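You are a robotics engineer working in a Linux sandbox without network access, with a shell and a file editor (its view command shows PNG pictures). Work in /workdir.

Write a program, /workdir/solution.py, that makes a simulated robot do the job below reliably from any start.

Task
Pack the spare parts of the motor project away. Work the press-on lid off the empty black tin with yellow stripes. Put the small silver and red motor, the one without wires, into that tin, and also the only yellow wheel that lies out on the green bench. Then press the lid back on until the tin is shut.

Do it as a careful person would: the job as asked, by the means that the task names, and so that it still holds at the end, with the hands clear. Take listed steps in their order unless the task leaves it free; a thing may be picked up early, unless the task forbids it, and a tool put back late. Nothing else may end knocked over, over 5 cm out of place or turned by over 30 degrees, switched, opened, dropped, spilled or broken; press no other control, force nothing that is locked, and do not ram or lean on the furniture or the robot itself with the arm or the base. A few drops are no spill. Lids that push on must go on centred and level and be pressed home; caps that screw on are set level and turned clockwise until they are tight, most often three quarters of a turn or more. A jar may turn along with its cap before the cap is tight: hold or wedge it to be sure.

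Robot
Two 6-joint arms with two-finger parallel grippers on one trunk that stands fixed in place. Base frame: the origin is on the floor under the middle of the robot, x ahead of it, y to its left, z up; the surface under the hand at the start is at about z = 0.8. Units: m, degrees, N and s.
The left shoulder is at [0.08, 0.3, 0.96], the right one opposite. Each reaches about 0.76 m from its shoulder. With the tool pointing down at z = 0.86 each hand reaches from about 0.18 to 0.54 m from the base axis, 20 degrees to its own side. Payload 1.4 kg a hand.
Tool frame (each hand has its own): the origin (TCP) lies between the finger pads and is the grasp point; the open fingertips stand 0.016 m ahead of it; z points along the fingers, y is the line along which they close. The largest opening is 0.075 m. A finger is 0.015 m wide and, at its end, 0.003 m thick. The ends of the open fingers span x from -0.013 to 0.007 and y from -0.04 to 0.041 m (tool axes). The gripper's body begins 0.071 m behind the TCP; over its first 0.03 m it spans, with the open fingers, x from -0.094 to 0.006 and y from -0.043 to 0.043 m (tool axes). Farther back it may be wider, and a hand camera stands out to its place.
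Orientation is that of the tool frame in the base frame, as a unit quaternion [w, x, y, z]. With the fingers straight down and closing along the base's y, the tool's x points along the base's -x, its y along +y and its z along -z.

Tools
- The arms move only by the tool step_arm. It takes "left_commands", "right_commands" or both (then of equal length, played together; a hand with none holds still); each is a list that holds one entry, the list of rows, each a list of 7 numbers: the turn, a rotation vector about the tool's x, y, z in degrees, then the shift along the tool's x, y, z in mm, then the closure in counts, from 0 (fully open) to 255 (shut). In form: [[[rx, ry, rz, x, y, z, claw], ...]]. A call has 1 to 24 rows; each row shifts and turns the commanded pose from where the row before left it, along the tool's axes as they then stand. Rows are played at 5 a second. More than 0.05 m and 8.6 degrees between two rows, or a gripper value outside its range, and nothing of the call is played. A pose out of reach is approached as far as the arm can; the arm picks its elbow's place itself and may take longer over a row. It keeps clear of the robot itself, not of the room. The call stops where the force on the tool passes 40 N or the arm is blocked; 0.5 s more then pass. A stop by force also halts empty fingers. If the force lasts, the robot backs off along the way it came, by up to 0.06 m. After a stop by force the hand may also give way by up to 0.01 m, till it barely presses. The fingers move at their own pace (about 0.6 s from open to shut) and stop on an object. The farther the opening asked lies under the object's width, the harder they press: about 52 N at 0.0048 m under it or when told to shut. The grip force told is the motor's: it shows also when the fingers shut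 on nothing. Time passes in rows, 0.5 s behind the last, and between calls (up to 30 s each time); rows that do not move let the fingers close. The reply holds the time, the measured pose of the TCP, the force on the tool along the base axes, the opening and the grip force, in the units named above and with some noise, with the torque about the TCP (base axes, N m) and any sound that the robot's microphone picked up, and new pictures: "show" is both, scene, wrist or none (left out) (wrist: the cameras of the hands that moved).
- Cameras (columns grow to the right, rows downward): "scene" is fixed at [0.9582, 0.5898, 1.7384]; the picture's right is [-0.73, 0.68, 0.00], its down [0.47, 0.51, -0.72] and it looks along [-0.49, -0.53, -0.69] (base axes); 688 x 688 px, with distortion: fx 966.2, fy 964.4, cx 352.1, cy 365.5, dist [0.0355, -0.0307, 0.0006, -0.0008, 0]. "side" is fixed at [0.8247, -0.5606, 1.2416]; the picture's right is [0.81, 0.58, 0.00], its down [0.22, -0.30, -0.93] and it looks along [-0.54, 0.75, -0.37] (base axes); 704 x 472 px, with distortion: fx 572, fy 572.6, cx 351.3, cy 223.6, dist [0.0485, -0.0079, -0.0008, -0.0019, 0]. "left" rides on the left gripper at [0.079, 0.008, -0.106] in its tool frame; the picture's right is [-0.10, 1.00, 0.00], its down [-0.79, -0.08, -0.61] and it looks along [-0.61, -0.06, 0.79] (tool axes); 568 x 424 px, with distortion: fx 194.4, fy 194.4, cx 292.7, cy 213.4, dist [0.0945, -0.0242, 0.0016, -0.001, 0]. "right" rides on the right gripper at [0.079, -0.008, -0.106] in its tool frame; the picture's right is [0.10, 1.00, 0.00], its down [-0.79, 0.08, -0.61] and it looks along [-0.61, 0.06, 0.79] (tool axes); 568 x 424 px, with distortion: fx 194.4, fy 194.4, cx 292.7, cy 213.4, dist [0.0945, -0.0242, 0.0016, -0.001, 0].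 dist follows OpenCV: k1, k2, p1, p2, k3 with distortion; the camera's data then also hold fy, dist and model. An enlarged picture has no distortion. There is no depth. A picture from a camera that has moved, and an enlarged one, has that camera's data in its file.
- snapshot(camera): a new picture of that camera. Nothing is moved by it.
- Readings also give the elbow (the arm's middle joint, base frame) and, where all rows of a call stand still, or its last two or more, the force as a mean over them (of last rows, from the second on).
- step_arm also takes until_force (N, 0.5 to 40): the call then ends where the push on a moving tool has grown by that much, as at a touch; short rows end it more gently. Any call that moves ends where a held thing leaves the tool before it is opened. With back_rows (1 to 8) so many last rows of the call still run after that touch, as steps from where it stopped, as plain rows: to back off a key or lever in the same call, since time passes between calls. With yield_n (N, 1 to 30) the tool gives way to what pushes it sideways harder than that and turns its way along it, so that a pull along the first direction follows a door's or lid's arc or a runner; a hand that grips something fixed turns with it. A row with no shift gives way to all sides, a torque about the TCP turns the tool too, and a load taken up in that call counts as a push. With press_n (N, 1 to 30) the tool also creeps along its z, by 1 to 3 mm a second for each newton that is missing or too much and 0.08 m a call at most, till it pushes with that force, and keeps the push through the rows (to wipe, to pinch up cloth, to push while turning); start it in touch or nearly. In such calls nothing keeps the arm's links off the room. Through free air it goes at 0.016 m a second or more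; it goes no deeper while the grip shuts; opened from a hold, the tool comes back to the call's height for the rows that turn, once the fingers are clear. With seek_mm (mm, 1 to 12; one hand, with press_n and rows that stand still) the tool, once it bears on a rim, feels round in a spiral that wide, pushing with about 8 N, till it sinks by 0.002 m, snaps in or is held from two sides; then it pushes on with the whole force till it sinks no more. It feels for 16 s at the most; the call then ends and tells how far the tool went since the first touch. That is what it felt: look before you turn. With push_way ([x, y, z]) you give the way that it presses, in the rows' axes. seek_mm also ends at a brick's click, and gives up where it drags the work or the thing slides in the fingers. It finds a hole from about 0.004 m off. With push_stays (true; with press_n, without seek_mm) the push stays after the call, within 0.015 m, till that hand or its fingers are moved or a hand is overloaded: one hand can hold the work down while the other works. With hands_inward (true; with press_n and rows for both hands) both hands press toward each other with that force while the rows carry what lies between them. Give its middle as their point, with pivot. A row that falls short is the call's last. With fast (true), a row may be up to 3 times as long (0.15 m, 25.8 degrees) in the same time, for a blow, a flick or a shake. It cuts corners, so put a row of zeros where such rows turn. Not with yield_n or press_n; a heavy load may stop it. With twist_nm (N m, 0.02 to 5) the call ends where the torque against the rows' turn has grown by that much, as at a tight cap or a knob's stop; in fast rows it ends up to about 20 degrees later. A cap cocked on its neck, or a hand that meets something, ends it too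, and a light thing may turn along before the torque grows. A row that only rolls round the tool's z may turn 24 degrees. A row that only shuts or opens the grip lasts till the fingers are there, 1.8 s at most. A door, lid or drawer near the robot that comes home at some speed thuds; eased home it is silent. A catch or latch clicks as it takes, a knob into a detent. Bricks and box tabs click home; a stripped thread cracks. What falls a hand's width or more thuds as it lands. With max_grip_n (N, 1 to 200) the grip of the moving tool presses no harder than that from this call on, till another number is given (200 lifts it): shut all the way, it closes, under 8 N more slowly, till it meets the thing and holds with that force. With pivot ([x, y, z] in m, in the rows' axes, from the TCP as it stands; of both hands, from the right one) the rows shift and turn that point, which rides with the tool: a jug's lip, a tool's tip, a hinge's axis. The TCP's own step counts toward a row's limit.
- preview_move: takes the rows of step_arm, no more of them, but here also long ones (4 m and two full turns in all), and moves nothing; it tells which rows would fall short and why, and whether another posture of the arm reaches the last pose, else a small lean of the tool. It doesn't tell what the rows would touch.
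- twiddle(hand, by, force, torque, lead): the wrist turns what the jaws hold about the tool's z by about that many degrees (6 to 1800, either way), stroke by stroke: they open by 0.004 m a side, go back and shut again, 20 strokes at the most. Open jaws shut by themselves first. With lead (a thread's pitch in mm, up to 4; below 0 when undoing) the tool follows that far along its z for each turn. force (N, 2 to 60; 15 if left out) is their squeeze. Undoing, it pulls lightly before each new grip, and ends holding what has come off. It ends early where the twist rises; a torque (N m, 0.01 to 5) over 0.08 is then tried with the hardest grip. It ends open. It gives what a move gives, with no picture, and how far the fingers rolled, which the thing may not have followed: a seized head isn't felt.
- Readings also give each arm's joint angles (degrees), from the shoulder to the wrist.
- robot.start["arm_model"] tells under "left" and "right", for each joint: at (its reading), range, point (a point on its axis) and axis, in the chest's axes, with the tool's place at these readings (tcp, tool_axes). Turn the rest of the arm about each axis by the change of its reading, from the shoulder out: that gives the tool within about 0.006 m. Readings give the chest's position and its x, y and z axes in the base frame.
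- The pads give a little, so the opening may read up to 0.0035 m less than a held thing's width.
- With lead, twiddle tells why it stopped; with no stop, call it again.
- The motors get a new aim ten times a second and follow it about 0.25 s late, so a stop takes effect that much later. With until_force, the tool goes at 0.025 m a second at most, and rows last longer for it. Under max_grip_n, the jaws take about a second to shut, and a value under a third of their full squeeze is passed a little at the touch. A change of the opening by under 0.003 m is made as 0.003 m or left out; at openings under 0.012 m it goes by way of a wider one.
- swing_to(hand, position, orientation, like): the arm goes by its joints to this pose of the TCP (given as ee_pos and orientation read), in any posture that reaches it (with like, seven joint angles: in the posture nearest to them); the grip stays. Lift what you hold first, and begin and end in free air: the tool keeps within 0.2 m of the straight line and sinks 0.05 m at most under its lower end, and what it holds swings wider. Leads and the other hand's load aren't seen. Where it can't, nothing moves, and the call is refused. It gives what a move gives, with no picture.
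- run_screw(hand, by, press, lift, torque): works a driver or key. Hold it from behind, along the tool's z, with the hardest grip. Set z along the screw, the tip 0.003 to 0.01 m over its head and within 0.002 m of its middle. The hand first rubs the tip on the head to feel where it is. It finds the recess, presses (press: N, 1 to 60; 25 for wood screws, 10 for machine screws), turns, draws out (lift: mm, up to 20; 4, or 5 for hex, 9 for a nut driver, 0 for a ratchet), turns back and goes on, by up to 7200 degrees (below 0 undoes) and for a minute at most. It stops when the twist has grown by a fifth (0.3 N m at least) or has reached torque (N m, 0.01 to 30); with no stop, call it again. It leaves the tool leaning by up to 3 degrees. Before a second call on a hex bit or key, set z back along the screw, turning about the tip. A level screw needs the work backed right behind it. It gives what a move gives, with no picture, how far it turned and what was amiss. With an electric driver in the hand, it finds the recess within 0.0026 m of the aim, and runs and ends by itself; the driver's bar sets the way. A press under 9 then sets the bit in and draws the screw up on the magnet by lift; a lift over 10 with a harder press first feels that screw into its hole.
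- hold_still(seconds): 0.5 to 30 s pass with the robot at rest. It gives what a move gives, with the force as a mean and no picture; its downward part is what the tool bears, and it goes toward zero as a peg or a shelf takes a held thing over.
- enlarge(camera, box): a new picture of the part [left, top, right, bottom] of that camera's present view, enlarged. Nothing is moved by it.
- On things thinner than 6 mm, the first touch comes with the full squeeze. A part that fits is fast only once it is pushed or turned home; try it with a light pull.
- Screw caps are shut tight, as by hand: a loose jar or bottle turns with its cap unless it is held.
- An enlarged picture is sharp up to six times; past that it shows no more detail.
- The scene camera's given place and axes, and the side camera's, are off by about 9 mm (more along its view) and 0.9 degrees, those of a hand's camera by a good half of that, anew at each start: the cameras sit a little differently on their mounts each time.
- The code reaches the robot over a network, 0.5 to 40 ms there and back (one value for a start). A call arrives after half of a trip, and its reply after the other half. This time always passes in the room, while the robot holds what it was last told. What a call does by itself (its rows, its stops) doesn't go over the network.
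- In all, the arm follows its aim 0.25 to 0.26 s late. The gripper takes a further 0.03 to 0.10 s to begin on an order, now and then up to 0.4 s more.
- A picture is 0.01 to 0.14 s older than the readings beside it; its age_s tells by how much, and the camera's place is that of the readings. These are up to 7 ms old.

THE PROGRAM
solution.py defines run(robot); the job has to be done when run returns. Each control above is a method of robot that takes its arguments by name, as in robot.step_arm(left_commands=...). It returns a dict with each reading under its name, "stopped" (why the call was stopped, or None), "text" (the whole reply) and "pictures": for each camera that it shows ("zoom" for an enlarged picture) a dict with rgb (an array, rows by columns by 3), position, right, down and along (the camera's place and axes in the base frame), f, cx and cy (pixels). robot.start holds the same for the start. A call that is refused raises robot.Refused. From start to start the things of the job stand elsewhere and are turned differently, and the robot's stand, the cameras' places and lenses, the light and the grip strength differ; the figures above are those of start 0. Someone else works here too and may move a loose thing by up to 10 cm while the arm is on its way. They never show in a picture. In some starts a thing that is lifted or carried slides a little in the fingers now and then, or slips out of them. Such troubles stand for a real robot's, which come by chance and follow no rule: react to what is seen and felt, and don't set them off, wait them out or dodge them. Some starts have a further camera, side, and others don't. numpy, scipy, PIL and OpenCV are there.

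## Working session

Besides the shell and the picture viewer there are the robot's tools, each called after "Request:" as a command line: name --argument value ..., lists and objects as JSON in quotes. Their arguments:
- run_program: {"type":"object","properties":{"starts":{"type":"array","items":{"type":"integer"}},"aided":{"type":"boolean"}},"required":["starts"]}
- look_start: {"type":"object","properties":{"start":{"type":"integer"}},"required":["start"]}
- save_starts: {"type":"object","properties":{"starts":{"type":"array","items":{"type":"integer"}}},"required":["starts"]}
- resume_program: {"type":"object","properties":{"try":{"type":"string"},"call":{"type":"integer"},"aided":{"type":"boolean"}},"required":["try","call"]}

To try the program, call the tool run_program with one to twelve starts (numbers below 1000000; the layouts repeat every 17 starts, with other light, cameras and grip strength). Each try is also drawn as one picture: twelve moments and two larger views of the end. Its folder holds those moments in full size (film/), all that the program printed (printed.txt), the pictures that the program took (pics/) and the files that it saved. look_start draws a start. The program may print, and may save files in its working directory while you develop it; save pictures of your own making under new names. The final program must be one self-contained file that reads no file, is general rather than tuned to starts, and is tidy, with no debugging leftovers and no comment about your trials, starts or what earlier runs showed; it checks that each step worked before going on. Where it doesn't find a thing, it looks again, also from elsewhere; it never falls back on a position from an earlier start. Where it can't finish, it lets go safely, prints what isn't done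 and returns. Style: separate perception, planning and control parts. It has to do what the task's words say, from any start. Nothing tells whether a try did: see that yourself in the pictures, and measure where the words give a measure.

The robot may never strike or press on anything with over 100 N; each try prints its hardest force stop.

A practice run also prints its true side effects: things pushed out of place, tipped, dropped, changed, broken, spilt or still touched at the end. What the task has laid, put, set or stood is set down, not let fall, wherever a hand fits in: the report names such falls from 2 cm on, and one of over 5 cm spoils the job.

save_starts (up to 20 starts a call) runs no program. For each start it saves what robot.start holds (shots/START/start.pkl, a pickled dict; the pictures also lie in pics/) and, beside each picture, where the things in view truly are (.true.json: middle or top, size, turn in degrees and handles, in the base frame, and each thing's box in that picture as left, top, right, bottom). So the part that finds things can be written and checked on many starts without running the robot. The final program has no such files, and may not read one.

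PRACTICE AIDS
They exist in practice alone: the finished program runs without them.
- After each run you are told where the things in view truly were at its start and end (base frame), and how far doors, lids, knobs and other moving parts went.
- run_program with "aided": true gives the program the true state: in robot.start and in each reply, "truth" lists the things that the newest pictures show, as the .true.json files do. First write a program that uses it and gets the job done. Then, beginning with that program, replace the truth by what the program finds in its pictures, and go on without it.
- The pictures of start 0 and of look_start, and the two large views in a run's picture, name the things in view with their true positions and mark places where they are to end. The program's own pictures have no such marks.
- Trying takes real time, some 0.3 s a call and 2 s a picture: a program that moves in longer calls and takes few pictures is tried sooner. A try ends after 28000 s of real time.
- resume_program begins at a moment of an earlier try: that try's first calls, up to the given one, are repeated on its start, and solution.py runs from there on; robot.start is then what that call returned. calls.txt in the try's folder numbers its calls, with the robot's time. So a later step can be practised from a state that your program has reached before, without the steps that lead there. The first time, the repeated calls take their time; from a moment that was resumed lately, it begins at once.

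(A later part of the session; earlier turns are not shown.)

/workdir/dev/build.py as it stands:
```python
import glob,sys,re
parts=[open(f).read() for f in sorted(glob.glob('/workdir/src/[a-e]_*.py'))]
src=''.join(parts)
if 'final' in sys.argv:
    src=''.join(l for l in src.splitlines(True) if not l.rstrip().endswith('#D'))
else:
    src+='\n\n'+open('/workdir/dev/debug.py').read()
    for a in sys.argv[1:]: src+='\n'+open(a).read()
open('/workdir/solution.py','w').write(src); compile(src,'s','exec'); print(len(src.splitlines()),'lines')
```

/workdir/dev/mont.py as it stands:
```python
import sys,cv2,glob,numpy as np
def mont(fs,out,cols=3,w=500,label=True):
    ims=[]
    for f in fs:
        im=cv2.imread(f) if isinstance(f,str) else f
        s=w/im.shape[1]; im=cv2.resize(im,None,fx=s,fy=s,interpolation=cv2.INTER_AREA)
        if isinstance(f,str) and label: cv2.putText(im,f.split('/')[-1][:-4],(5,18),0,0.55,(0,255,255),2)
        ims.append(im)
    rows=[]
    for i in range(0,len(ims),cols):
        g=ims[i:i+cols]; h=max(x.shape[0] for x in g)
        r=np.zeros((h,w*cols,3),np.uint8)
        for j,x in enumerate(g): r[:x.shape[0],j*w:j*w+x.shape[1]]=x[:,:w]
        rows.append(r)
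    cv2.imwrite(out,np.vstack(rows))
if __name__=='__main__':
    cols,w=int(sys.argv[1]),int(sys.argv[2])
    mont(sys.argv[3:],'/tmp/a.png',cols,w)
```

View /tmp/a.png

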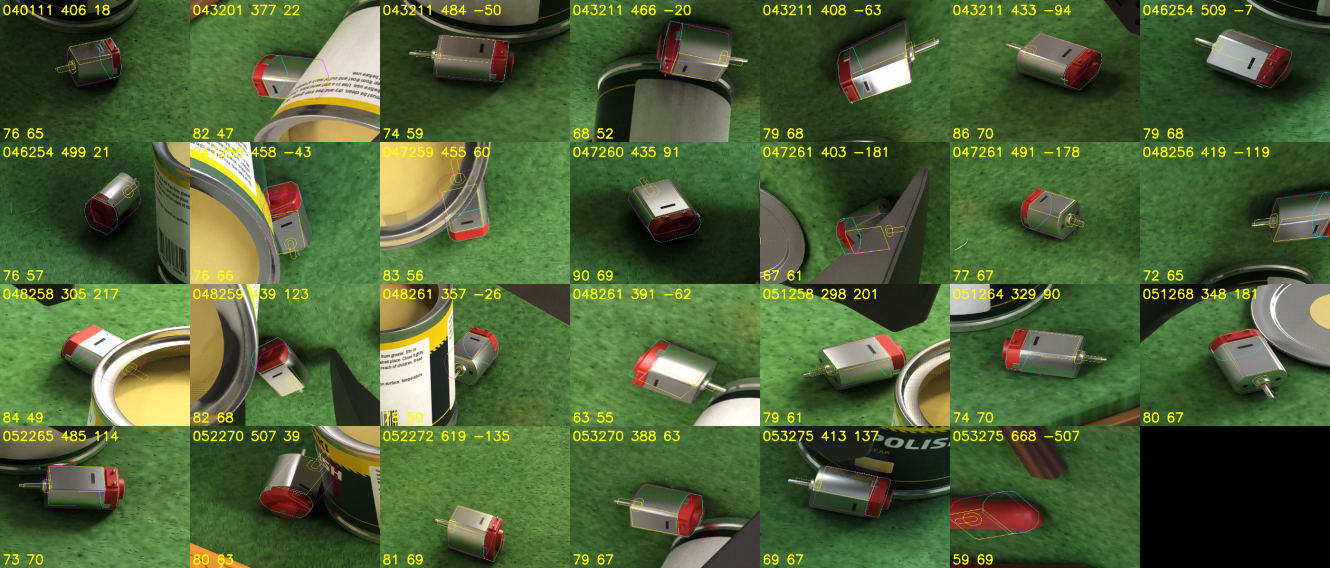

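```bash
cd /workdir && cp -r src /tmp/src_v8 && python3 dev/build.py final && cp solution.py /tmp/final_v8.py && awk 'length>120' solution.py | wc -l; grep -nE "dbg|log_fit|Spy|STATS|#D|open\(|pickle|truth" solution.py; python3 -m pyflakes solution.py 2>&1 | head; python3 - <<'E'
import ast,re,collections
src=open('/workdir/solution.py').read(); t=ast.parse(src)
names=set()
for n in ast.walk(t):
    if isinstance(n,(ast.FunctionDef,ast.ClassDef)): names.add(n.name)
    if isinstance(n,ast.Name) and isinstance(n.ctx,ast.Store): names.add(n.id)
    if isinstance(n,ast.Attribute) and isinstance(n.ctx,ast.Store): names.add(n.attr)
    if isinstance(n,ast.alias): names.add((n.asname or n.name).split('.')[0])
c=collections.Counter(re.findall(r'\w+',src))
print([n for n in names if c[n]<2])
E
```

```text
1674 lines
0
1177:    def tin_is_open(self):
python3.13: No module named pyflakes
['__matmul__']
```

Request:
run_program --starts '[300,301,302,303,304,305,306,307,308,309,310,311]'

```text
start 300: the program ran to its end; ended at 218 s after 217 calls; force stops 0; side effects: none; picture: runs/054_start300/film.png
truly, at the start (base frame, m): empty wax polish tin middle [0.436, -0.019, 0.835], turned -145.0 degrees; spare motor middle [0.465, -0.102, 0.808], turned -90.0 degrees; push-on toy wheel middle [0.421, 0.158, 0.803], turned -127.0 degrees; red spare motor shaft middle [0.465, -0.121, 0.807], turned to 0.0 degrees (shut 0.0, open 360.0); wood offcut middle [0.58, -0.39, 0.805], turned -75.0 degrees; lolly stick middle [0.553, 0.475, 0.801], turned -92.0 degrees; white motor lead middle [0.614, -0.202, 0.809]; wood offcut middle [0.565, -0.48, 0.805], turned -35.0 degrees; sawn pine block middle [0.65, -0.335, 0.81], turned 5.0 degrees; blue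 motor lead middle [0.633, -0.206, 0.809]; wired motor middle [0.625, -0.173, 0.808], turned 90.0 degrees; lolly stick middle [0.575, 0.49, 0.801], turned -87.0 degrees; hot glue stick middle [0.629, 0.431, 0.803], turned -171.0 degrees; hot glue stick middle [0.646, 0.415, 0.803], turned 177.0 degrees; lid middle [0.436, -0.019, 0.873], turned -145.0 degrees; red push-in terminal middle [0.707, -0.259, 0.809], turned to 0.0 degrees (shut 0.0, open 90.0)
truly, at the end (base frame, m): empty wax polish tin middle [0.438, -0.018, 0.835], turned -140.0 degrees; wood offcut middle [0.58, -0.39, 0.805], turned -75.0 degrees; lolly stick middle [0.553, 0.475, 0.801], turned -92.0 degrees; wood offcut middle [0.565, -0.48, 0.805], turned -35.0 degrees; lolly stick middle [0.575, 0.49, 0.801], turned -87.0 degrees; hot glue stick middle [0.629, 0.431, 0.803], turned -171.0 degrees; sawn pine block middle [0.65, -0.335, 0.81], turned 5.0 degrees; hot glue stick middle [0.646, 0.415, 0.803], turned 177.0 degrees; blue motor lead middle [0.633, -0.206, 0.809]; hot glue stick middle [0.667, 0.42, 0.803], turned 4.0 degrees; lid middle [0.438, -0.018, 0.873], turned -139.0 degrees; sanding block middle [0.61, -0.58, 0.815], turned -10.0 degrees; wired motor middle [0.625, -0.173, 0.808], turned 90.0 degrees; wood offcut middle [0.675, -0.47, 0.804], turned 5.0 degrees; red push-in terminal middle [0.707, -0.259, 0.809], turned to 0.0 degrees (shut 0.0, open 90.0); black push-in terminal middle [0.707, -0.241, 0.809], turned to 0.0 degrees (shut 0.0, open 90.0)
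truly, parts that move: red spare motor shaft turns from 0 (shut) to 360 (open) degrees: 0 at the start, 0 to 0 on the way, 0 at the end; red push-in terminal turns from 0 (shut) to 90 (open) degrees: 0 at the start, 0 to 0 on the way, 0 at the end; black push-in terminal turns from 0 (shut) to 90 (open) degrees: 0 at the start, 0 to 0 on the way, 0 at the end; pinwheel pin turns from 0 (shut) to 360 (open) degrees: 0 at the start, 0 to 0 on the way, 0 at the end; battery box switch slides from 0 (shut) to 8 (open) mm: -0 at the start, -0 to -0 on the way, -0 at the end
The parts are packed and the tin is shut.

start 301: the program ran to its end; ended at 243 s after 246 calls; force stops 0; side effects: none; picture: runs/054_start301/film.png
truly, at the start (base frame, m): empty wax polish tin middle [0.377, 0.163, 0.835], turned 0.0 degrees; spare motor middle [0.415, -0.052, 0.808], turned -90.0 degrees; push-on toy wheel middle [0.281, 0.179, 0.803], turned 69.0 degrees; lid middle [0.377, 0.163, 0.873], turned 0.0 degrees; wood offcut middle [0.53, -0.34, 0.805], turned -75.0 degrees; wood offcut middle [0.515, -0.43, 0.805], turned -35.0 degrees; white motor lead end middle [0.552, -0.179, 0.801], turned 26.0 degrees; sawn pine block middle [0.6, -0.285, 0.81], turned 5.0 degrees; white motor lead middle [0.564, -0.152, 0.809]; wired motor middle [0.575, -0.123, 0.808], turned 90.0 degrees; lolly stick middle [0.503, 0.525, 0.801], turned -92.0 degrees; toy phone bottle middle [0.568, 0.097, 0.81], turned 87.0 degrees; hot glue stick middle [0.579, 0.481, 0.803], turned -171.0 degrees; hot glue stick middle [0.596, 0.465, 0.803], turned 177.0 degrees; lolly stick middle [0.525, 0.54, 0.801], turned -87.0 degrees; red push-in terminal middle [0.657, -0.209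, 0.809], turned to 0.0 degrees (shut 0.0, open 90.0)
truly, at the end (base frame, m): empty wax polish tin middle [0.378, 0.164, 0.835], turned -5.0 degrees; lid middle [0.378, 0.164, 0.873], turned -25.0 degrees; wood offcut middle [0.515, -0.43, 0.805], turned -35.0 degrees; wood offcut middle [0.53, -0.34, 0.805], turned -75.0 degrees; lolly stick middle [0.503, 0.525, 0.801], turned -92.0 degrees; lolly stick middle [0.525, 0.54, 0.801], turned -87.0 degrees; sanding block middle [0.56, -0.53, 0.815], turned -10.0 degrees; hot glue stick middle [0.579, 0.481, 0.803], turned -171.0 degrees; sawn pine block middle [0.6, -0.285, 0.81], turned 5.0 degrees; hot glue stick middle [0.596, 0.465, 0.803], turned 177.0 degrees; white motor lead end middle [0.552, -0.179, 0.801], turned 26.0 degrees; hot glue stick middle [0.617, 0.47, 0.803], turned 4.0 degrees; white motor lead middle [0.564, -0.152, 0.809]; wired motor middle [0.575, -0.123, 0.808], turned 90.0 degrees; toy phone bottle middle [0.568, 0.097, 0.81], turned 87.0 degrees; red push-in terminal middle [0.657, -0.209, 0.809], turned to 0.0 degrees (shut 0.0, open 90.0)
truly, parts that move: red push-in terminal turns from 0 (shut) to 90 (open) degrees: 0 at the start, 0 to 0 on the way, 0 at the end; black push-in terminal turns from 0 (shut) to 90 (open) degrees: 0 at the start, 0 to 0 on the way, 0 at the end; battery box switch slides from 0 (shut) to 8 (open) mm: -0 at the start, -0 to -0 on the way, -0 at the end; red spare motor shaft turns from 0 (shut) to 360 (open) degrees: 0 at the start, 0 to 0 on the way, -0 at the end; pinwheel pin turns from 0 (shut) to 360 (open) degrees: 0 at the start, 0 to 0 on the way, 0 at the end; wired motor shaft turns from 0 (shut) to 360 (open) degrees: 0 at the start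, 0 to 0 on the way, 0 at the end
Setback: the motor has moved
Setback: the hand is tipping the tin
The parts are packed and the tin is shut.

start 302: the program ran to its end; ended at 199 s after 205 calls; force stops 0; side effects: none; picture: runs/054_start302/film.png
truly, at the start (base frame, m): empty wax polish tin middle [0.338, 0.078, 0.835], turned 163.0 degrees; spare motor middle [0.465, -0.102, 0.808], turned -90.0 degrees; push-on toy wheel middle [0.474, 0.262, 0.803], turned -37.0 degrees; wood offcut middle [0.58, -0.39, 0.805], turned -75.0 degrees; lid middle [0.338, 0.078, 0.873], turned 163.0 degrees; lolly stick middle [0.553, 0.475, 0.801], turned -92.0 degrees; white motor lead middle [0.614, -0.202, 0.809]; wood offcut middle [0.565, -0.48, 0.805], turned -35.0 degrees; sawn pine block middle [0.65, -0.335, 0.81], turned 5.0 degrees; blue motor lead middle [0.633, -0.206, 0.809]; lolly stick middle [0.575, 0.49, 0.801], turned -87.0 degrees; wired motor middle [0.625, -0.173, 0.808], turned 90.0 degrees; hot glue stick middle [0.646, 0.415, 0.803], turned 177.0 degrees; red push-in terminal middle [0.707, -0.259, 0.809], turned to 0.0 degrees (shut 0.0, open 90.0); black push-in terminal middle [0.707, -0.241, 0.809], turned to 0.0 degrees (shut 0.0, open 90.0); wood offcut middle [0.675, -0.47, 0.804], turned 5.0 degrees
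truly, at the end (base frame, m): empty wax polish tin middle [0.339, 0.076, 0.835], turned 167.0 degrees; lolly stick middle [0.553, 0.475, 0.801], turned -92.0 degrees; wood offcut middle [0.58, -0.39, 0.805], turned -75.0 degrees; wood offcut middle [0.565, -0.48, 0.805], turned -35.0 degrees; lid middle [0.339, 0.076, 0.873], turned 173.0 degrees; lolly stick middle [0.575, 0.49, 0.801], turned -87.0 degrees; hot glue stick middle [0.629, 0.431, 0.803], turned -171.0 degrees; sawn pine block middle [0.65, -0.335, 0.81], turned 5.0 degrees; hot glue stick middle [0.646, 0.415, 0.803], turned 177.0 degrees; hot glue stick middle [0.667, 0.42, 0.803], turned 4.0 degrees; sanding block middle [0.61, -0.58, 0.815], turned -10.0 degrees; blue motor lead middle [0.633, -0.206, 0.809]; wired motor middle [0.625, -0.173, 0.808], turned 90.0 degrees; wood offcut middle [0.675, -0.47, 0.804], turned 5.0 degrees; plywood base board middle [0.61, 0.65, 0.804], turned -86.0 degrees; black push-in terminal middle [0.707, -0.241, 0.809], turned to 0.0 degrees (shut 0.0, open 90.0)
truly, parts that move: red push-in terminal turns from 0 (shut) to 90 (open) degrees: 0 at the start, 0 to 0 on the way, 0 at the end; black push-in terminal turns from 0 (shut) to 90 (open) degrees: 0 at the start, 0 to 0 on the way, 0 at the end; battery box switch slides from 0 (shut) to 8 (open) mm: -0 at the start, -0 to -0 on the way, -0 at the end; red spare motor shaft turns from 0 (shut) to 360 (open) degrees: 0 at the start, 0 to 0 on the way, 0 at the end; pinwheel pin turns from 0 (shut) to 360 (open) degrees: 0 at the start, 0 to 0 on the way, 0 at the end
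The parts are packed and the tin is shut.

start 303: the program ran to its end; ended at 272 s after 278 calls; force stops 0; side effects: none; picture: runs/054_start303/film.png
truly, at the start (base frame, m): empty wax polish tin middle [0.387, 0.078, 0.835], turned 1.0 degrees; spare motor middle [0.515, -0.102, 0.808], turned -90.0 degrees; push-on toy wheel middle [0.481, 0.235, 0.803], turned -160.0 degrees; lid middle [0.387, 0.078, 0.873], turned 1.0 degrees; wood offcut middle [0.63, -0.39, 0.805], turned -75.0 degrees; lolly stick middle [0.603, 0.475, 0.801], turned -92.0 degrees; wood offcut middle [0.615, -0.48, 0.805], turned -35.0 degrees; white motor lead middle [0.664, -0.202, 0.809]; lolly stick middle [0.625, 0.49, 0.801], turned -87.0 degrees; blue motor lead middle [0.683, -0.206, 0.809]; sawn pine block middle [0.7, -0.335, 0.81], turned 5.0 degrees; wired motor middle [0.675, -0.173, 0.808], turned 90.0 degrees; hot glue stick middle [0.696, 0.415, 0.803], turned 177.0 degrees; red push-in terminal middle [0.757, -0.259, 0.809], turned to 0.0 degrees (shut 0.0, open 90.0); toy phone bottle middle [0.668, 0.047, 0.81], turned 87.0 degrees; black push-in terminal middle [0.757, -0.241, 0.809], turned to 0.0 degrees (shut 0.0, open 90.0)
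truly, at the end (base frame, m): empty wax polish tin middle [0.386, 0.079, 0.835], turned 0.0 degrees; lid middle [0.386, 0.079, 0.873], turned 1.0 degrees; lolly stick middle [0.603, 0.475, 0.801], turned -92.0 degrees; wood offcut middle [0.63, -0.39, 0.805], turned -75.0 degrees; wood offcut middle [0.615, -0.48, 0.805], turned -35.0 degrees; lolly stick middle [0.625, 0.49, 0.801], turned -87.0 degrees; hot glue stick middle [0.679, 0.431, 0.803], turned -171.0 degrees; hot glue stick middle [0.696, 0.415, 0.803], turned 177.0 degrees; sawn pine block middle [0.7, -0.335, 0.81], turned 5.0 degrees; sanding block middle [0.66, -0.58, 0.815], turned -10.0 degrees; blue motor lead middle [0.683, -0.206, 0.809]; hot glue stick middle [0.717, 0.42, 0.803], turned 4.0 degrees; wired motor middle [0.675, -0.173, 0.808], turned 90.0 degrees; wood offcut middle [0.725, -0.47, 0.804], turned 5.0 degrees
truly, parts that move: red push-in terminal turns from 0 (shut) to 90 (open) degrees: 0 at the start, 0 to 0 on the way, 0 at the end; black push-in terminal turns from 0 (shut) to 90 (open) degrees: 0 at the start, 0 to 0 on the way, 0 at the end; battery box switch slides from 0 (shut) to 8 (open) mm: -0 at the start, -0 to -0 on the way, -0 at the end; red spare motor shaft turns from 0 (shut) to 360 (open) degrees: 0 at the start, 0 to 0.2 on the way, 0.2 at the end; pinwheel pin turns from 0 (shut) to 360 (open) degrees: 0 at the start, 0 to 0 on the way, 0 at the end; wired motor shaft turns from 0 (shut) to 360 (open) degrees: 0 at the start, 0 to 0 on the way, 0 at the end
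Setback: the right arm was stopped: stopped in row 9 (right hand): the held thing left the tool; the commanded pose is now the measured one
Setback: the wheel is not where it was
The parts are packed and the tin is shut.

start 304: the program ran to its end; ended at 269 s after 276 calls; force stops 0; side effects: none; picture: runs/054_start304/film.png
truly, at the start (base frame, m): empty wax polish tin middle [0.471, 0.061, 0.835], turned 35.0 degrees; spare motor middle [0.415, -0.102, 0.808], turned -90.0 degrees; push-on toy wheel middle [0.43, 0.313, 0.803], turned -123.0 degrees; wood offcut middle [0.53, -0.39, 0.805], turned -75.0 degrees; sawn pine block middle [0.6, -0.335, 0.81], turned 5.0 degrees; lolly stick middle [0.503, 0.475, 0.801], turned -92.0 degrees; blue motor lead middle [0.583, -0.206, 0.809]; wood offcut middle [0.515, -0.48, 0.805], turned -35.0 degrees; wired motor middle [0.575, -0.173, 0.808], turned 90.0 degrees; hot glue stick middle [0.579, 0.431, 0.803], turned -171.0 degrees; lolly stick middle [0.525, 0.49, 0.801], turned -87.0 degrees; hot glue stick middle [0.596, 0.415, 0.803], turned 177.0 degrees; lid middle [0.471, 0.061, 0.873], turned 35.0 degrees; hot glue stick middle [0.617, 0.42, 0.803], turned 4.0 degrees; red push-in terminal middle [0.657, -0.259, 0.809], turned to 0.0 degrees (shut 0.0, open 90.0); black push-in terminal middle [0.657, -0.241, 0.809], turned to 0.0 degrees (shut 0.0, open 90.0)
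truly, at the end (base frame, m): empty wax polish tin middle [0.472, 0.059, 0.835], turned 31.0 degrees; wood offcut middle [0.53, -0.39, 0.805], turned -75.0 degrees; lolly stick middle [0.503, 0.475, 0.801], turned -92.0 degrees; wood offcut middle [0.515, -0.48, 0.805], turned -35.0 degrees; lolly stick middle [0.525, 0.49, 0.801], turned -87.0 degrees; hot glue stick middle [0.579, 0.431, 0.803], turned -171.0 degrees; sawn pine block middle [0.6, -0.335, 0.81], turned 5.0 degrees; hot glue stick middle [0.596, 0.415, 0.803], turned 177.0 degrees; hot glue stick middle [0.617, 0.42, 0.803], turned 4.0 degrees; blue motor lead middle [0.583, -0.206, 0.809]; sanding block middle [0.56, -0.58, 0.815], turned -10.0 degrees; wood offcut middle [0.625, -0.47, 0.804], turned 5.0 degrees; wired motor middle [0.575, -0.173, 0.808], turned 90.0 degrees; lid middle [0.472, 0.059, 0.873], turned 13.0 degrees; red push-in terminal middle [0.657, -0.259, 0.809], turned to 0.0 degrees (shut 0.0, open 90.0); black push-in terminal middle [0.657, -0.241, 0.809], turned to 0.0 degrees (shut 0.0, open 90.0)
truly, parts that move: red push-in terminal turns from 0 (shut) to 90 (open) degrees: 0 at the start, 0 to 0 on the way, 0 at the end; black push-in terminal turns from 0 (shut) to 90 (open) degrees: 0 at the start, 0 to 0 on the way, 0 at the end; battery box switch slides from 0 (shut) to 8 (open) mm: -0 at the start, -0 to -0 on the way, -0 at the end; red spare motor shaft turns from 0 (shut) to 360 (open) degrees: 0 at the start, 0 to 0 on the way, -0 at the end; pinwheel pin turns from 0 (shut) to 360 (open) degrees: 0 at the start, 0 to 0 on the way, 0 at the end; wired motor shaft turns from 0 (shut) to 360 (open) degrees: 0 at the start, 0 to 0 on the way, 0 at the end
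Setback: the hand is tipping the tin
The parts are packed and the tin is shut.

start 305: the program ran to its end; ended at 212 s after 212 calls; force stops 0; side effects: none; picture: runs/054_start305/film.png
truly, at the start (base frame, m): empty wax polish tin middle [0.481, 0.085, 0.835], turned -42.0 degrees; spare motor middle [0.465, -0.102, 0.808], turned -90.0 degrees; push-on toy wheel middle [0.399, 0.147, 0.803], turned -174.0 degrees; wood offcut middle [0.58, -0.39, 0.805], turned -75.0 degrees; lid middle [0.481, 0.085, 0.873], turned -42.0 degrees; lolly stick middle [0.553, 0.475, 0.801], turned -92.0 degrees; white motor lead middle [0.614, -0.202, 0.809]; blue motor lead middle [0.633, -0.206, 0.809]; sawn pine block middle [0.65, -0.335, 0.81], turned 5.0 degrees; wired motor middle [0.625, -0.173, 0.808], turned 90.0 degrees; lolly stick middle [0.575, 0.49, 0.801], turned -87.0 degrees; hot glue stick middle [0.629, 0.431, 0.803], turned -171.0 degrees; hot glue stick middle [0.646, 0.415, 0.803], turned 177.0 degrees; hot glue stick middle [0.667, 0.42, 0.803], turned 4.0 degrees; red push-in terminal middle [0.707, -0.259, 0.809], turned to 0.0 degrees (shut 0.0, open 90.0); black push-in terminal middle [0.707, -0.241, 0.809], turned to 0.0 degrees (shut 0.0, open 90.0)
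truly, at the end (base frame, m): empty wax polish tin middle [0.481, 0.084, 0.835], turned -41.0 degrees; lolly stick middle [0.553, 0.475, 0.801], turned -92.0 degrees; wood offcut middle [0.58, -0.39, 0.805], turned -75.0 degrees; wood offcut middle [0.565, -0.48, 0.805], turned -35.0 degrees; lolly stick middle [0.575, 0.49, 0.801], turned -87.0 degrees; lid middle [0.481, 0.084, 0.873], turned -40.0 degrees; hot glue stick middle [0.629, 0.431, 0.803], turned -171.0 degrees; hot glue stick middle [0.646, 0.415, 0.803], turned 177.0 degrees; sawn pine block middle [0.65, -0.335, 0.81], turned 5.0 degrees; white motor lead middle [0.614, -0.202, 0.809]; hot glue stick middle [0.667, 0.42, 0.803], turned 4.0 degrees; blue motor lead middle [0.633, -0.206, 0.809]; sanding block middle [0.61, -0.58, 0.815], turned -10.0 degrees; wired motor middle [0.625, -0.173, 0.808], turned 90.0 degrees; wood offcut middle [0.675, -0.47, 0.804], turned 5.0 degrees; plywood base board middle [0.61, 0.65, 0.804], turned -86.0 degrees
truly, parts that move: red push-in terminal turns from 0 (shut) to 90 (open) degrees: 0 at the start, 0 to 0 on the way, 0 at the end; black push-in terminal turns from 0 (shut) to 90 (open) degrees: 0 at the start, 0 to 0 on the way, 0 at the end; battery box switch slides from 0 (shut) to 8 (open) mm: -0 at the start, -0 to -0 on the way, -0 at the end; red spare motor shaft turns from 0 (shut) to 360 (open) degrees: 0 at the start, 0 to 0 on the way, 0 at the end; pinwheel pin turns from 0 (shut) to 360 (open) degrees: 0 at the start, 0 to 0 on the way, 0 at the end
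The parts are packed and the tin is shut.

start 306: the program ran to its end; ended at 337 s after 354 calls; force stops 0; side effects: none; picture: runs/054_start306/film.png
truly, at the start (base frame, m): empty wax polish tin middle [0.455, 0.015, 0.835], turned -75.0 degrees; spare motor middle [0.515, -0.152, 0.808], turned -90.0 degrees; push-on toy wheel middle [0.524, 0.12, 0.803], turned -104.0 degrees; lolly stick middle [0.603, 0.425, 0.801], turned -92.0 degrees; white motor lead middle [0.664, -0.252, 0.809]; wood offcut middle [0.63, -0.44, 0.805], turned -75.0 degrees; lid middle [0.455, 0.015, 0.873], turned -75.0 degrees; wired motor middle [0.675, -0.223, 0.808], turned 90.0 degrees; hot glue stick middle [0.679, 0.381, 0.803], turned -171.0 degrees; hot glue stick middle [0.696, 0.365, 0.803], turned 177.0 degrees; sawn pine block middle [0.7, -0.385, 0.81], turned 5.0 degrees; wood offcut middle [0.615, -0.53, 0.805], turned -35.0 degrees; hot glue stick middle [0.717, 0.37, 0.803], turned 4.0 degrees; ringed propeller middle [0.669, -0.083, 0.816], turned -90.0 degrees; black push-in terminal middle [0.757, -0.291, 0.809], turned to 0.0 degrees (shut 0.0, open 90.0); red push-in terminal middle [0.757, -0.309, 0.809], turned to 0.0 degrees (shut 0.0, open 90.0)
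truly, at the end (base frame, m): empty wax polish tin middle [0.458, 0.014, 0.835], turned -77.0 degrees; lolly stick middle [0.603, 0.425, 0.801], turned -92.0 degrees; lolly stick middle [0.625, 0.44, 0.801], turned -87.0 degrees; wood offcut middle [0.63, -0.44, 0.805], turned -75.0 degrees; wood offcut middle [0.615, -0.53, 0.805], turned -35.0 degrees; hot glue stick middle [0.679, 0.381, 0.803], turned -171.0 degrees; lid middle [0.458, 0.014, 0.873], turned -97.0 degrees; hot glue stick middle [0.696, 0.365, 0.803], turned 177.0 degrees; sawn pine block middle [0.7, -0.385, 0.81], turned 5.0 degrees; wired motor middle [0.675, -0.223, 0.808], turned 90.0 degrees; hot glue stick middle [0.717, 0.37, 0.803], turned 4.0 degrees; plywood base board middle [0.66, 0.6, 0.804], turned -86.0 degrees; sanding block middle [0.66, -0.63, 0.815], turned -10.0 degrees
truly, parts that move: black push-in terminal turns from 0 (shut) to 90 (open) degrees: 0 at the start, 0 to 0 on the way, 0 at the end; red push-in terminal turns from 0 (shut) to 90 (open) degrees: 0 at the start, 0 to 0 on the way, 0 at the end; battery box switch slides from 0 (shut) to 8 (open) mm: -0 at the start, -0 to -0 on the way, -0 at the end; red spare motor shaft turns from 0 (shut) to 360 (open) degrees: 0 at the start, 0 to 0 on the way, -0 at the end; pinwheel pin turns from 0 (shut) to 360 (open) degrees: 0 at the start, 0 to 0 on the way, 0 at the end; wired motor shaft turns from 0 (shut) to 360 (open) degrees: 0 at the start, 0 to 0 on the way, 0 at the end; glue gun trigger slides from 0 (shut) to 12 (open) mm: -0 at the start, -0 to -0 on the way, -0 at the end
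The parts are packed and the tin is shut.

start 307: the program ran to its end; ended at 232 s after 234 calls; force stops 0; side effects: none; picture: runs/054_start307/film.png
truly, at the start (base frame, m): empty wax polish tin middle [0.416, -0.048, 0.835], turned 78.0 degrees; spare motor middle [0.515, -0.102, 0.808], turned -90.0 degrees; push-on toy wheel middle [0.561, 0.326, 0.803], turned 132.0 degrees; lid middle [0.416, -0.048, 0.873], turned 78.0 degrees; wood offcut middle [0.63, -0.39, 0.805], turned -75.0 degrees; lolly stick middle [0.603, 0.475, 0.801], turned -92.0 degrees; white motor lead middle [0.664, -0.202, 0.809]; wood offcut middle [0.615, -0.48, 0.805], turned -35.0 degrees; blue motor lead middle [0.683, -0.206, 0.809]; lolly stick middle [0.625, 0.49, 0.801], turned -87.0 degrees; sawn pine block middle [0.7, -0.335, 0.81], turned 5.0 degrees; wired motor middle [0.675, -0.173, 0.808], turned 90.0 degrees; hot glue stick middle [0.679, 0.431, 0.803], turned -171.0 degrees; hot glue stick middle [0.696, 0.415, 0.803], turned 177.0 degrees; hot glue stick middle [0.717, 0.42, 0.803], turned 4.0 degrees; red push-in terminal middle [0.757, -0.259, 0.809], turned to 0.0 degrees (shut 0.0, open 90.0)
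truly, at the end (base frame, m): empty wax polish tin middle [0.418, -0.047, 0.835], turned 75.0 degrees; lolly stick middle [0.603, 0.475, 0.801], turned -92.0 degrees; wood offcut middle [0.63, -0.39, 0.805], turned -75.0 degrees; wood offcut middle [0.615, -0.48, 0.805], turned -35.0 degrees; lid middle [0.418, -0.047, 0.873], turned 75.0 degrees; lolly stick middle [0.625, 0.49, 0.801], turned -87.0 degrees; hot glue stick middle [0.679, 0.431, 0.803], turned -171.0 degrees; sawn pine block middle [0.7, -0.335, 0.81], turned 5.0 degrees; hot glue stick middle [0.696, 0.415, 0.803], turned 177.0 degrees; blue motor lead middle [0.683, -0.206, 0.809]; sanding block middle [0.66, -0.58, 0.815], turned -10.0 degrees; hot glue stick middle [0.717, 0.42, 0.803], turned 4.0 degrees; wired motor middle [0.675, -0.173, 0.808], turned 90.0 degrees; wood offcut middle [0.725, -0.47, 0.804], turned 5.0 degrees
truly, parts that move: red push-in terminal turns from 0 (shut) to 90 (open) degrees: 0 at the start, 0 to 0 on the way, 0 at the end; black push-in terminal turns from 0 (shut) to 90 (open) degrees: 0 at the start, 0 to 0 on the way, 0 at the end; battery box switch slides from 0 (shut) to 8 (open) mm: -0 at the start, -0 to -0 on the way, -0 at the end; red spare motor shaft turns from 0 (shut) to 360 (open) degrees: 0 at the start, 0 to 0 on the way, 0 at the end; glue gun trigger slides from 0 (shut) to 12 (open) mm: -0 at the start, -0 to -0 on the way, -0 at the end; glue gun switch slides from 0 (shut) to 8 (open) mm: 8 at the start, 8 to 8 on the way, 8 at the end; wired motor shaft turns from 0 (shut) to 360 (open) degrees: 0 at the start, 0 to 0 on the way, 0 at the end
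The parts are packed and the tin is shut.

start 308: the program ran to its end; ended at 211 s after 220 calls; force stops 0; side effects: none; picture: runs/054_start308/film.png
truly, at the start (base frame, m): empty wax polish tin middle [0.468, 0.175, 0.835], turned -108.0 degrees; spare motor middle [0.465, -0.102, 0.808], turned -90.0 degrees; push-on toy wheel middle [0.386, 0.205, 0.803], turned -153.0 degrees; lid middle [0.468, 0.175, 0.873], turned -108.0 degrees; red spare motor shaft middle [0.465, -0.121, 0.807], turned to 0.0 degrees (shut 0.0, open 360.0); wood offcut middle [0.58, -0.39, 0.805], turned -75.0 degrees; white motor lead middle [0.614, -0.202, 0.809]; lolly stick middle [0.553, 0.475, 0.801], turned -92.0 degrees; blue motor lead middle [0.633, -0.206, 0.809]; sawn pine block middle [0.65, -0.335, 0.81], turned 5.0 degrees; wired motor middle [0.625, -0.173, 0.808], turned 90.0 degrees; lolly stick middle [0.575, 0.49, 0.801], turned -87.0 degrees; hot glue stick middle [0.629, 0.431, 0.803], turned -171.0 degrees; hot glue stick middle [0.646, 0.415, 0.803], turned 177.0 degrees; hot glue stick middle [0.667, 0.42, 0.803], turned 4.0 degrees; red push-in terminal middle [0.707, -0.259, 0.809], turned to 0.0 degrees (shut 0.0, open 90.0)
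truly, at the end (base frame, m): empty wax polish tin middle [0.47, 0.175, 0.835], turned -113.0 degrees; lid middle [0.47, 0.175, 0.873], turned -122.0 degrees; lolly stick middle [0.553, 0.475, 0.801], turned -92.0 degrees; wood offcut middle [0.58, -0.39, 0.805], turned -75.0 degrees; wood offcut middle [0.565, -0.48, 0.805], turned -35.0 degrees; lolly stick middle [0.575, 0.49, 0.801], turned -87.0 degrees; hot glue stick middle [0.629, 0.431, 0.803], turned -171.0 degrees; hot glue stick middle [0.646, 0.415, 0.803], turned 177.0 degrees; sawn pine block middle [0.65, -0.335, 0.81], turned 5.0 degrees; hot glue stick middle [0.667, 0.42, 0.803], turned 4.0 degrees; sanding block middle [0.61, -0.58, 0.815], turned -10.0 degrees; wired motor middle [0.625, -0.173, 0.808], turned 90.0 degrees; wood offcut middle [0.675, -0.47, 0.804], turned 5.0 degrees; red push-in terminal middle [0.707, -0.259, 0.809], turned to 0.0 degrees (shut 0.0, open 90.0); plywood base board middle [0.61, 0.65, 0.804], turned -86.0 degrees
truly, parts that move: red spare motor shaft turns from 0 (shut) to 360 (open) degrees: 0 at the start, 0 to 0 on the way, 0 at the end; red push-in terminal turns from 0 (shut) to 90 (open) degrees: 0 at the start, 0 to 0 on the way, 0 at the end; black push-in terminal turns from 0 (shut) to 90 (open) degrees: 0 at the start, 0 to 0 on the way, 0 at the end; battery box switch slides from 0 (shut) to 8 (open) mm: -0 at the start, -0 to -0 on the way, -0 at the end; pinwheel pin turns from 0 (shut) to 360 (open) degrees: 0 at the start, 0 to 0 on the way, 0 at the end
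The parts are packed and the tin is shut.

start 309: the program ran to its end; ended at 230 s after 231 calls; force stops 0; side effects: none; picture: runs/054_start309/film.png
truly, at the start (base frame, m): empty wax polish tin middle [0.398, 0.161, 0.835], turned 42.0 degrees; spare motor middle [0.415, -0.102, 0.808], turned -90.0 degrees; push-on toy wheel middle [0.464, 0.305, 0.803], turned -139.0 degrees; lid middle [0.398, 0.161, 0.873], turned 42.0 degrees; sawn pine block middle [0.6, -0.335, 0.81], turned 5.0 degrees; lolly stick middle [0.503, 0.475, 0.801], turned -92.0 degrees; blue motor lead middle [0.583, -0.206, 0.809]; wood offcut middle [0.515, -0.48, 0.805], turned -35.0 degrees; wired motor middle [0.575, -0.173, 0.808], turned 90.0 degrees; hot glue stick middle [0.579, 0.431, 0.803], turned -171.0 degrees; lolly stick middle [0.525, 0.49, 0.801], turned -87.0 degrees; hot glue stick middle [0.596, 0.415, 0.803], turned 177.0 degrees; hot glue stick middle [0.617, 0.42, 0.803], turned 4.0 degrees; red push-in terminal middle [0.657, -0.259, 0.809], turned to 0.0 degrees (shut 0.0, open 90.0); black push-in terminal middle [0.657, -0.241, 0.809], turned to 0.0 degrees (shut 0.0, open 90.0); battery box middle [0.689, -0.25, 0.813], turned -90.0 degrees
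truly, at the end (base frame, m): empty wax polish tin middle [0.398, 0.161, 0.835], turned 43.0 degrees; lid middle [0.398, 0.161, 0.873], turned 16.0 degrees; wood offcut middle [0.53, -0.39, 0.805], turned -75.0 degrees; lolly stick middle [0.503, 0.475, 0.801], turned -92.0 degrees; wood offcut middle [0.515, -0.48, 0.805], turned -35.0 degrees; lolly stick middle [0.525, 0.49, 0.801], turned -87.0 degrees; hot glue stick middle [0.579, 0.431, 0.803], turned -171.0 degrees; sawn pine block middle [0.6, -0.335, 0.81], turned 5.0 degrees; hot glue stick middle [0.596, 0.415, 0.803], turned 177.0 degrees; hot glue stick middle [0.617, 0.42, 0.803], turned 4.0 degrees; sanding block middle [0.56, -0.58, 0.815], turned -10.0 degrees; wood offcut middle [0.625, -0.47, 0.804], turned 5.0 degrees; wired motor middle [0.575, -0.173, 0.808], turned 90.0 degrees; plywood base board middle [0.56, 0.65, 0.804], turned -86.0 degrees; battery box middle [0.689, -0.25, 0.813], turned -90.0 degrees; rechargeable block battery middle [0.7, -0.25, 0.838], turned -90.0 degrees
truly, parts that move: red push-in terminal turns from 0 (shut) to 90 (open) degrees: 0 at the start, 0 to 0 on the way, 0 at the end; black push-in terminal turns from 0 (shut) to 90 (open) degrees: 0 at the start, 0 to 0 on the way, 0 at the end; red spare motor shaft turns from 0 (shut) to 360 (open) degrees: 0 at the start, 0 to 0 on the way, 0 at the end; pinwheel pin turns from 0 (shut) to 360 (open) degrees: 0 at the start, 0 to 0 on the way, 0 at the end; wired motor shaft turns from 0 (shut) to 360 (open) degrees: 0 at the start, 0 to 0 on the way, 0 at the end
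The parts are packed and the tin is shut.

start 310: the program ran to its end; ended at 218 s after 221 calls; force stops 0; side effects: none; picture: runs/054_start310/film.png
truly, at the start (base frame, m): empty wax polish tin middle [0.389, 0.058, 0.835], turned 91.0 degrees; spare motor middle [0.415, -0.152, 0.808], turned -90.0 degrees; push-on toy wheel middle [0.403, 0.174, 0.803], turned -45.0 degrees; white motor lead end middle [0.552, -0.279, 0.801], turned 26.0 degrees; lolly stick middle [0.503, 0.425, 0.801], turned -92.0 degrees; white motor lead middle [0.564, -0.252, 0.809]; blue motor lead middle [0.583, -0.256, 0.809]; wired motor middle [0.575, -0.223, 0.808], turned 90.0 degrees; wood offcut middle [0.53, -0.44, 0.805], turned -75.0 degrees; lolly stick middle [0.525, 0.44, 0.801], turned -87.0 degrees; wired motor shaft middle [0.575, -0.204, 0.807], turned to 0.0 degrees (shut 0.0, open 360.0); hot glue stick middle [0.579, 0.381, 0.803], turned -171.0 degrees; hot glue stick middle [0.596, 0.365, 0.803], turned 177.0 degrees; sawn pine block middle [0.6, -0.385, 0.81], turned 5.0 degrees; lid middle [0.389, 0.058, 0.873], turned 91.0 degrees; hot glue stick middle [0.617, 0.37, 0.803], turned 4.0 degrees
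truly, at the end (base frame, m): empty wax polish tin middle [0.39, 0.058, 0.835], turned 87.0 degrees; lolly stick middle [0.503, 0.425, 0.801], turned -92.0 degrees; lolly stick middle [0.525, 0.44, 0.801], turned -87.0 degrees; wood offcut middle [0.53, -0.44, 0.805], turned -75.0 degrees; white motor lead end middle [0.552, -0.279, 0.801], turned 26.0 degrees; wood offcut middle [0.515, -0.53, 0.805], turned -35.0 degrees; hot glue stick middle [0.579, 0.381, 0.803], turned -171.0 degrees; white motor lead middle [0.564, -0.252, 0.809]; hot glue stick middle [0.596, 0.365, 0.803], turned 177.0 degrees; sawn pine block middle [0.6, -0.385, 0.81], turned 5.0 degrees; blue motor lead middle [0.583, -0.256, 0.809]; wired motor middle [0.575, -0.223, 0.808], turned 90.0 degrees; hot glue stick middle [0.617, 0.37, 0.803], turned 4.0 degrees; lid middle [0.39, 0.058, 0.873], turned 95.0 degrees; wired motor shaft middle [0.575, -0.204, 0.807], turned to 0.0 degrees (shut 0.0, open 360.0); plywood base board middle [0.56, 0.6, 0.804], turned -86.0 degrees
truly, parts that move: wired motor shaft turns from 0 (shut) to 360 (open) degrees: 0 at the start, 0 to 0 on the way, 0 at the end; black push-in terminal turns from 0 (shut) to 90 (open) degrees: 0 at the start, 0 to 0 on the way, 0 at the end; red push-in terminal turns from 0 (shut) to 90 (open) degrees: 0 at the start, 0 to 0 on the way, 0 at the end; battery box switch slides from 0 (shut) to 8 (open) mm: -0 at the start, -0 to -0 on the way, -0 at the end; red spare motor shaft turns from 0 (shut) to 360 (open) degrees: 0 at the start, 0 to 0 on the way, 0 at the end; pinwheel pin turns from 0 (shut) to 360 (open) degrees: 0 at the start, 0 to 0 on the way, 0 at the end
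The parts are packed and the tin is shut.

start 311: the program ran to its end; ended at 245 s after 259 calls; force stops 0; side effects: none; picture: runs/054_start311/film.png
truly, at the start (base frame, m): empty wax polish tin middle [0.412, 0.15, 0.835], turned 4.0 degrees; spare motor middle [0.415, -0.102, 0.808], turned -90.0 degrees; push-on toy wheel middle [0.448, 0.243, 0.803], turned -22.0 degrees; lid middle [0.412, 0.15, 0.873], turned 4.0 degrees; white motor lead middle [0.564, -0.202, 0.809]; sawn pine block middle [0.6, -0.335, 0.81], turned 5.0 degrees; blue motor lead middle [0.583, -0.206, 0.809]; lolly stick middle [0.503, 0.475, 0.801], turned -92.0 degrees; wood offcut middle [0.515, -0.48, 0.805], turned -35.0 degrees; wired motor middle [0.575, -0.173, 0.808], turned 90.0 degrees; hot glue stick middle [0.579, 0.431, 0.803], turned -171.0 degrees; lolly stick middle [0.525, 0.49, 0.801], turned -87.0 degrees; hot glue stick middle [0.596, 0.415, 0.803], turned 177.0 degrees; hot glue stick middle [0.617, 0.42, 0.803], turned 4.0 degrees; red push-in terminal middle [0.657, -0.259, 0.809], turned to 0.0 degrees (shut 0.0, open 90.0); black push-in terminal middle [0.657, -0.241, 0.809], turned to 0.0 degrees (shut 0.0, open 90.0)
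truly, at the end (base frame, m): empty wax polish tin middle [0.407, 0.151, 0.835], turned 8.0 degrees; lid middle [0.407, 0.151, 0.873], turned -11.0 degrees; wood offcut middle [0.53, -0.39, 0.805], turned -75.0 degrees; lolly stick middle [0.503, 0.475, 0.801], turned -92.0 degrees; wood offcut middle [0.515, -0.48, 0.805], turned -35.0 degrees; lolly stick middle [0.525, 0.49, 0.801], turned -87.0 degrees; hot glue stick middle [0.579, 0.431, 0.803], turned -171.0 degrees; hot glue stick middle [0.596, 0.415, 0.803], turned 177.0 degrees; sawn pine block middle [0.6, -0.335, 0.81], turned 5.0 degrees; white motor lead middle [0.564, -0.202, 0.809]; hot glue stick middle [0.617, 0.42, 0.803], turned 4.0 degrees; blue motor lead middle [0.583, -0.206, 0.809]; sanding block middle [0.56, -0.58, 0.815], turned -10.0 degrees; wired motor middle [0.575, -0.173, 0.808], turned 90.0 degrees; wood offcut middle [0.625, -0.47, 0.804], turned 5.0 degrees; red push-in terminal middle [0.657, -0.259, 0.809], turned to 0.0 degrees (shut 0.0, open 90.0)
truly, parts that move: red push-in terminal turns from 0 (shut) to 90 (open) degrees: 0 at the start, 0 to 0 on the way, 0 at the end; black push-in terminal turns from 0 (shut) to 90 (open) degrees: 0 at the start, 0 to 0 on the way, 0 at the end; battery box switch slides from 0 (shut) to 8 (open) mm: -0 at the start, -0 to -0 on the way, -0 at the end; red spare motor shaft turns from 0 (shut) to 360 (open) degrees: 0 at the start, 0 to 0 on the way, -0 at the end; pinwheel pin turns from 0 (shut) to 360 (open) degrees: 0 at the start, 0 to 0 on the way, 0 at the end; wired motor shaft turns from 0 (shut) to 360 (open) degrees: 0 at the start, 0 to 0 on the way, 0 at the end
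The parts are packed and the tin is shut.
```

```bash
cd /workdir && ls runs/054_start301/film | head -20; python3 - <<'E'
import sys,cv2; sys.path.insert(0,'/workdir/dev')
from mont import mont
ims=[]
for s in range(300,312):
    im=cv2.imread(f'/workdir/runs/054_start{s}/film.png')[600:1000,120:520].copy()
    cv2.putText(im,str(s),(5,25),0,0.9,(0,255,255),2); ims.append(im)
mont(ims,'/tmp/a.png',4,340)
E
```

```text
00_0s.png
01_10s.png
02_27s.png
03_40s.png
04_58s.png
05_84s.png
06_104s.png
07_126s.png
08_151s.png
09_168s.png
10_206s.png
11_243s.png
```

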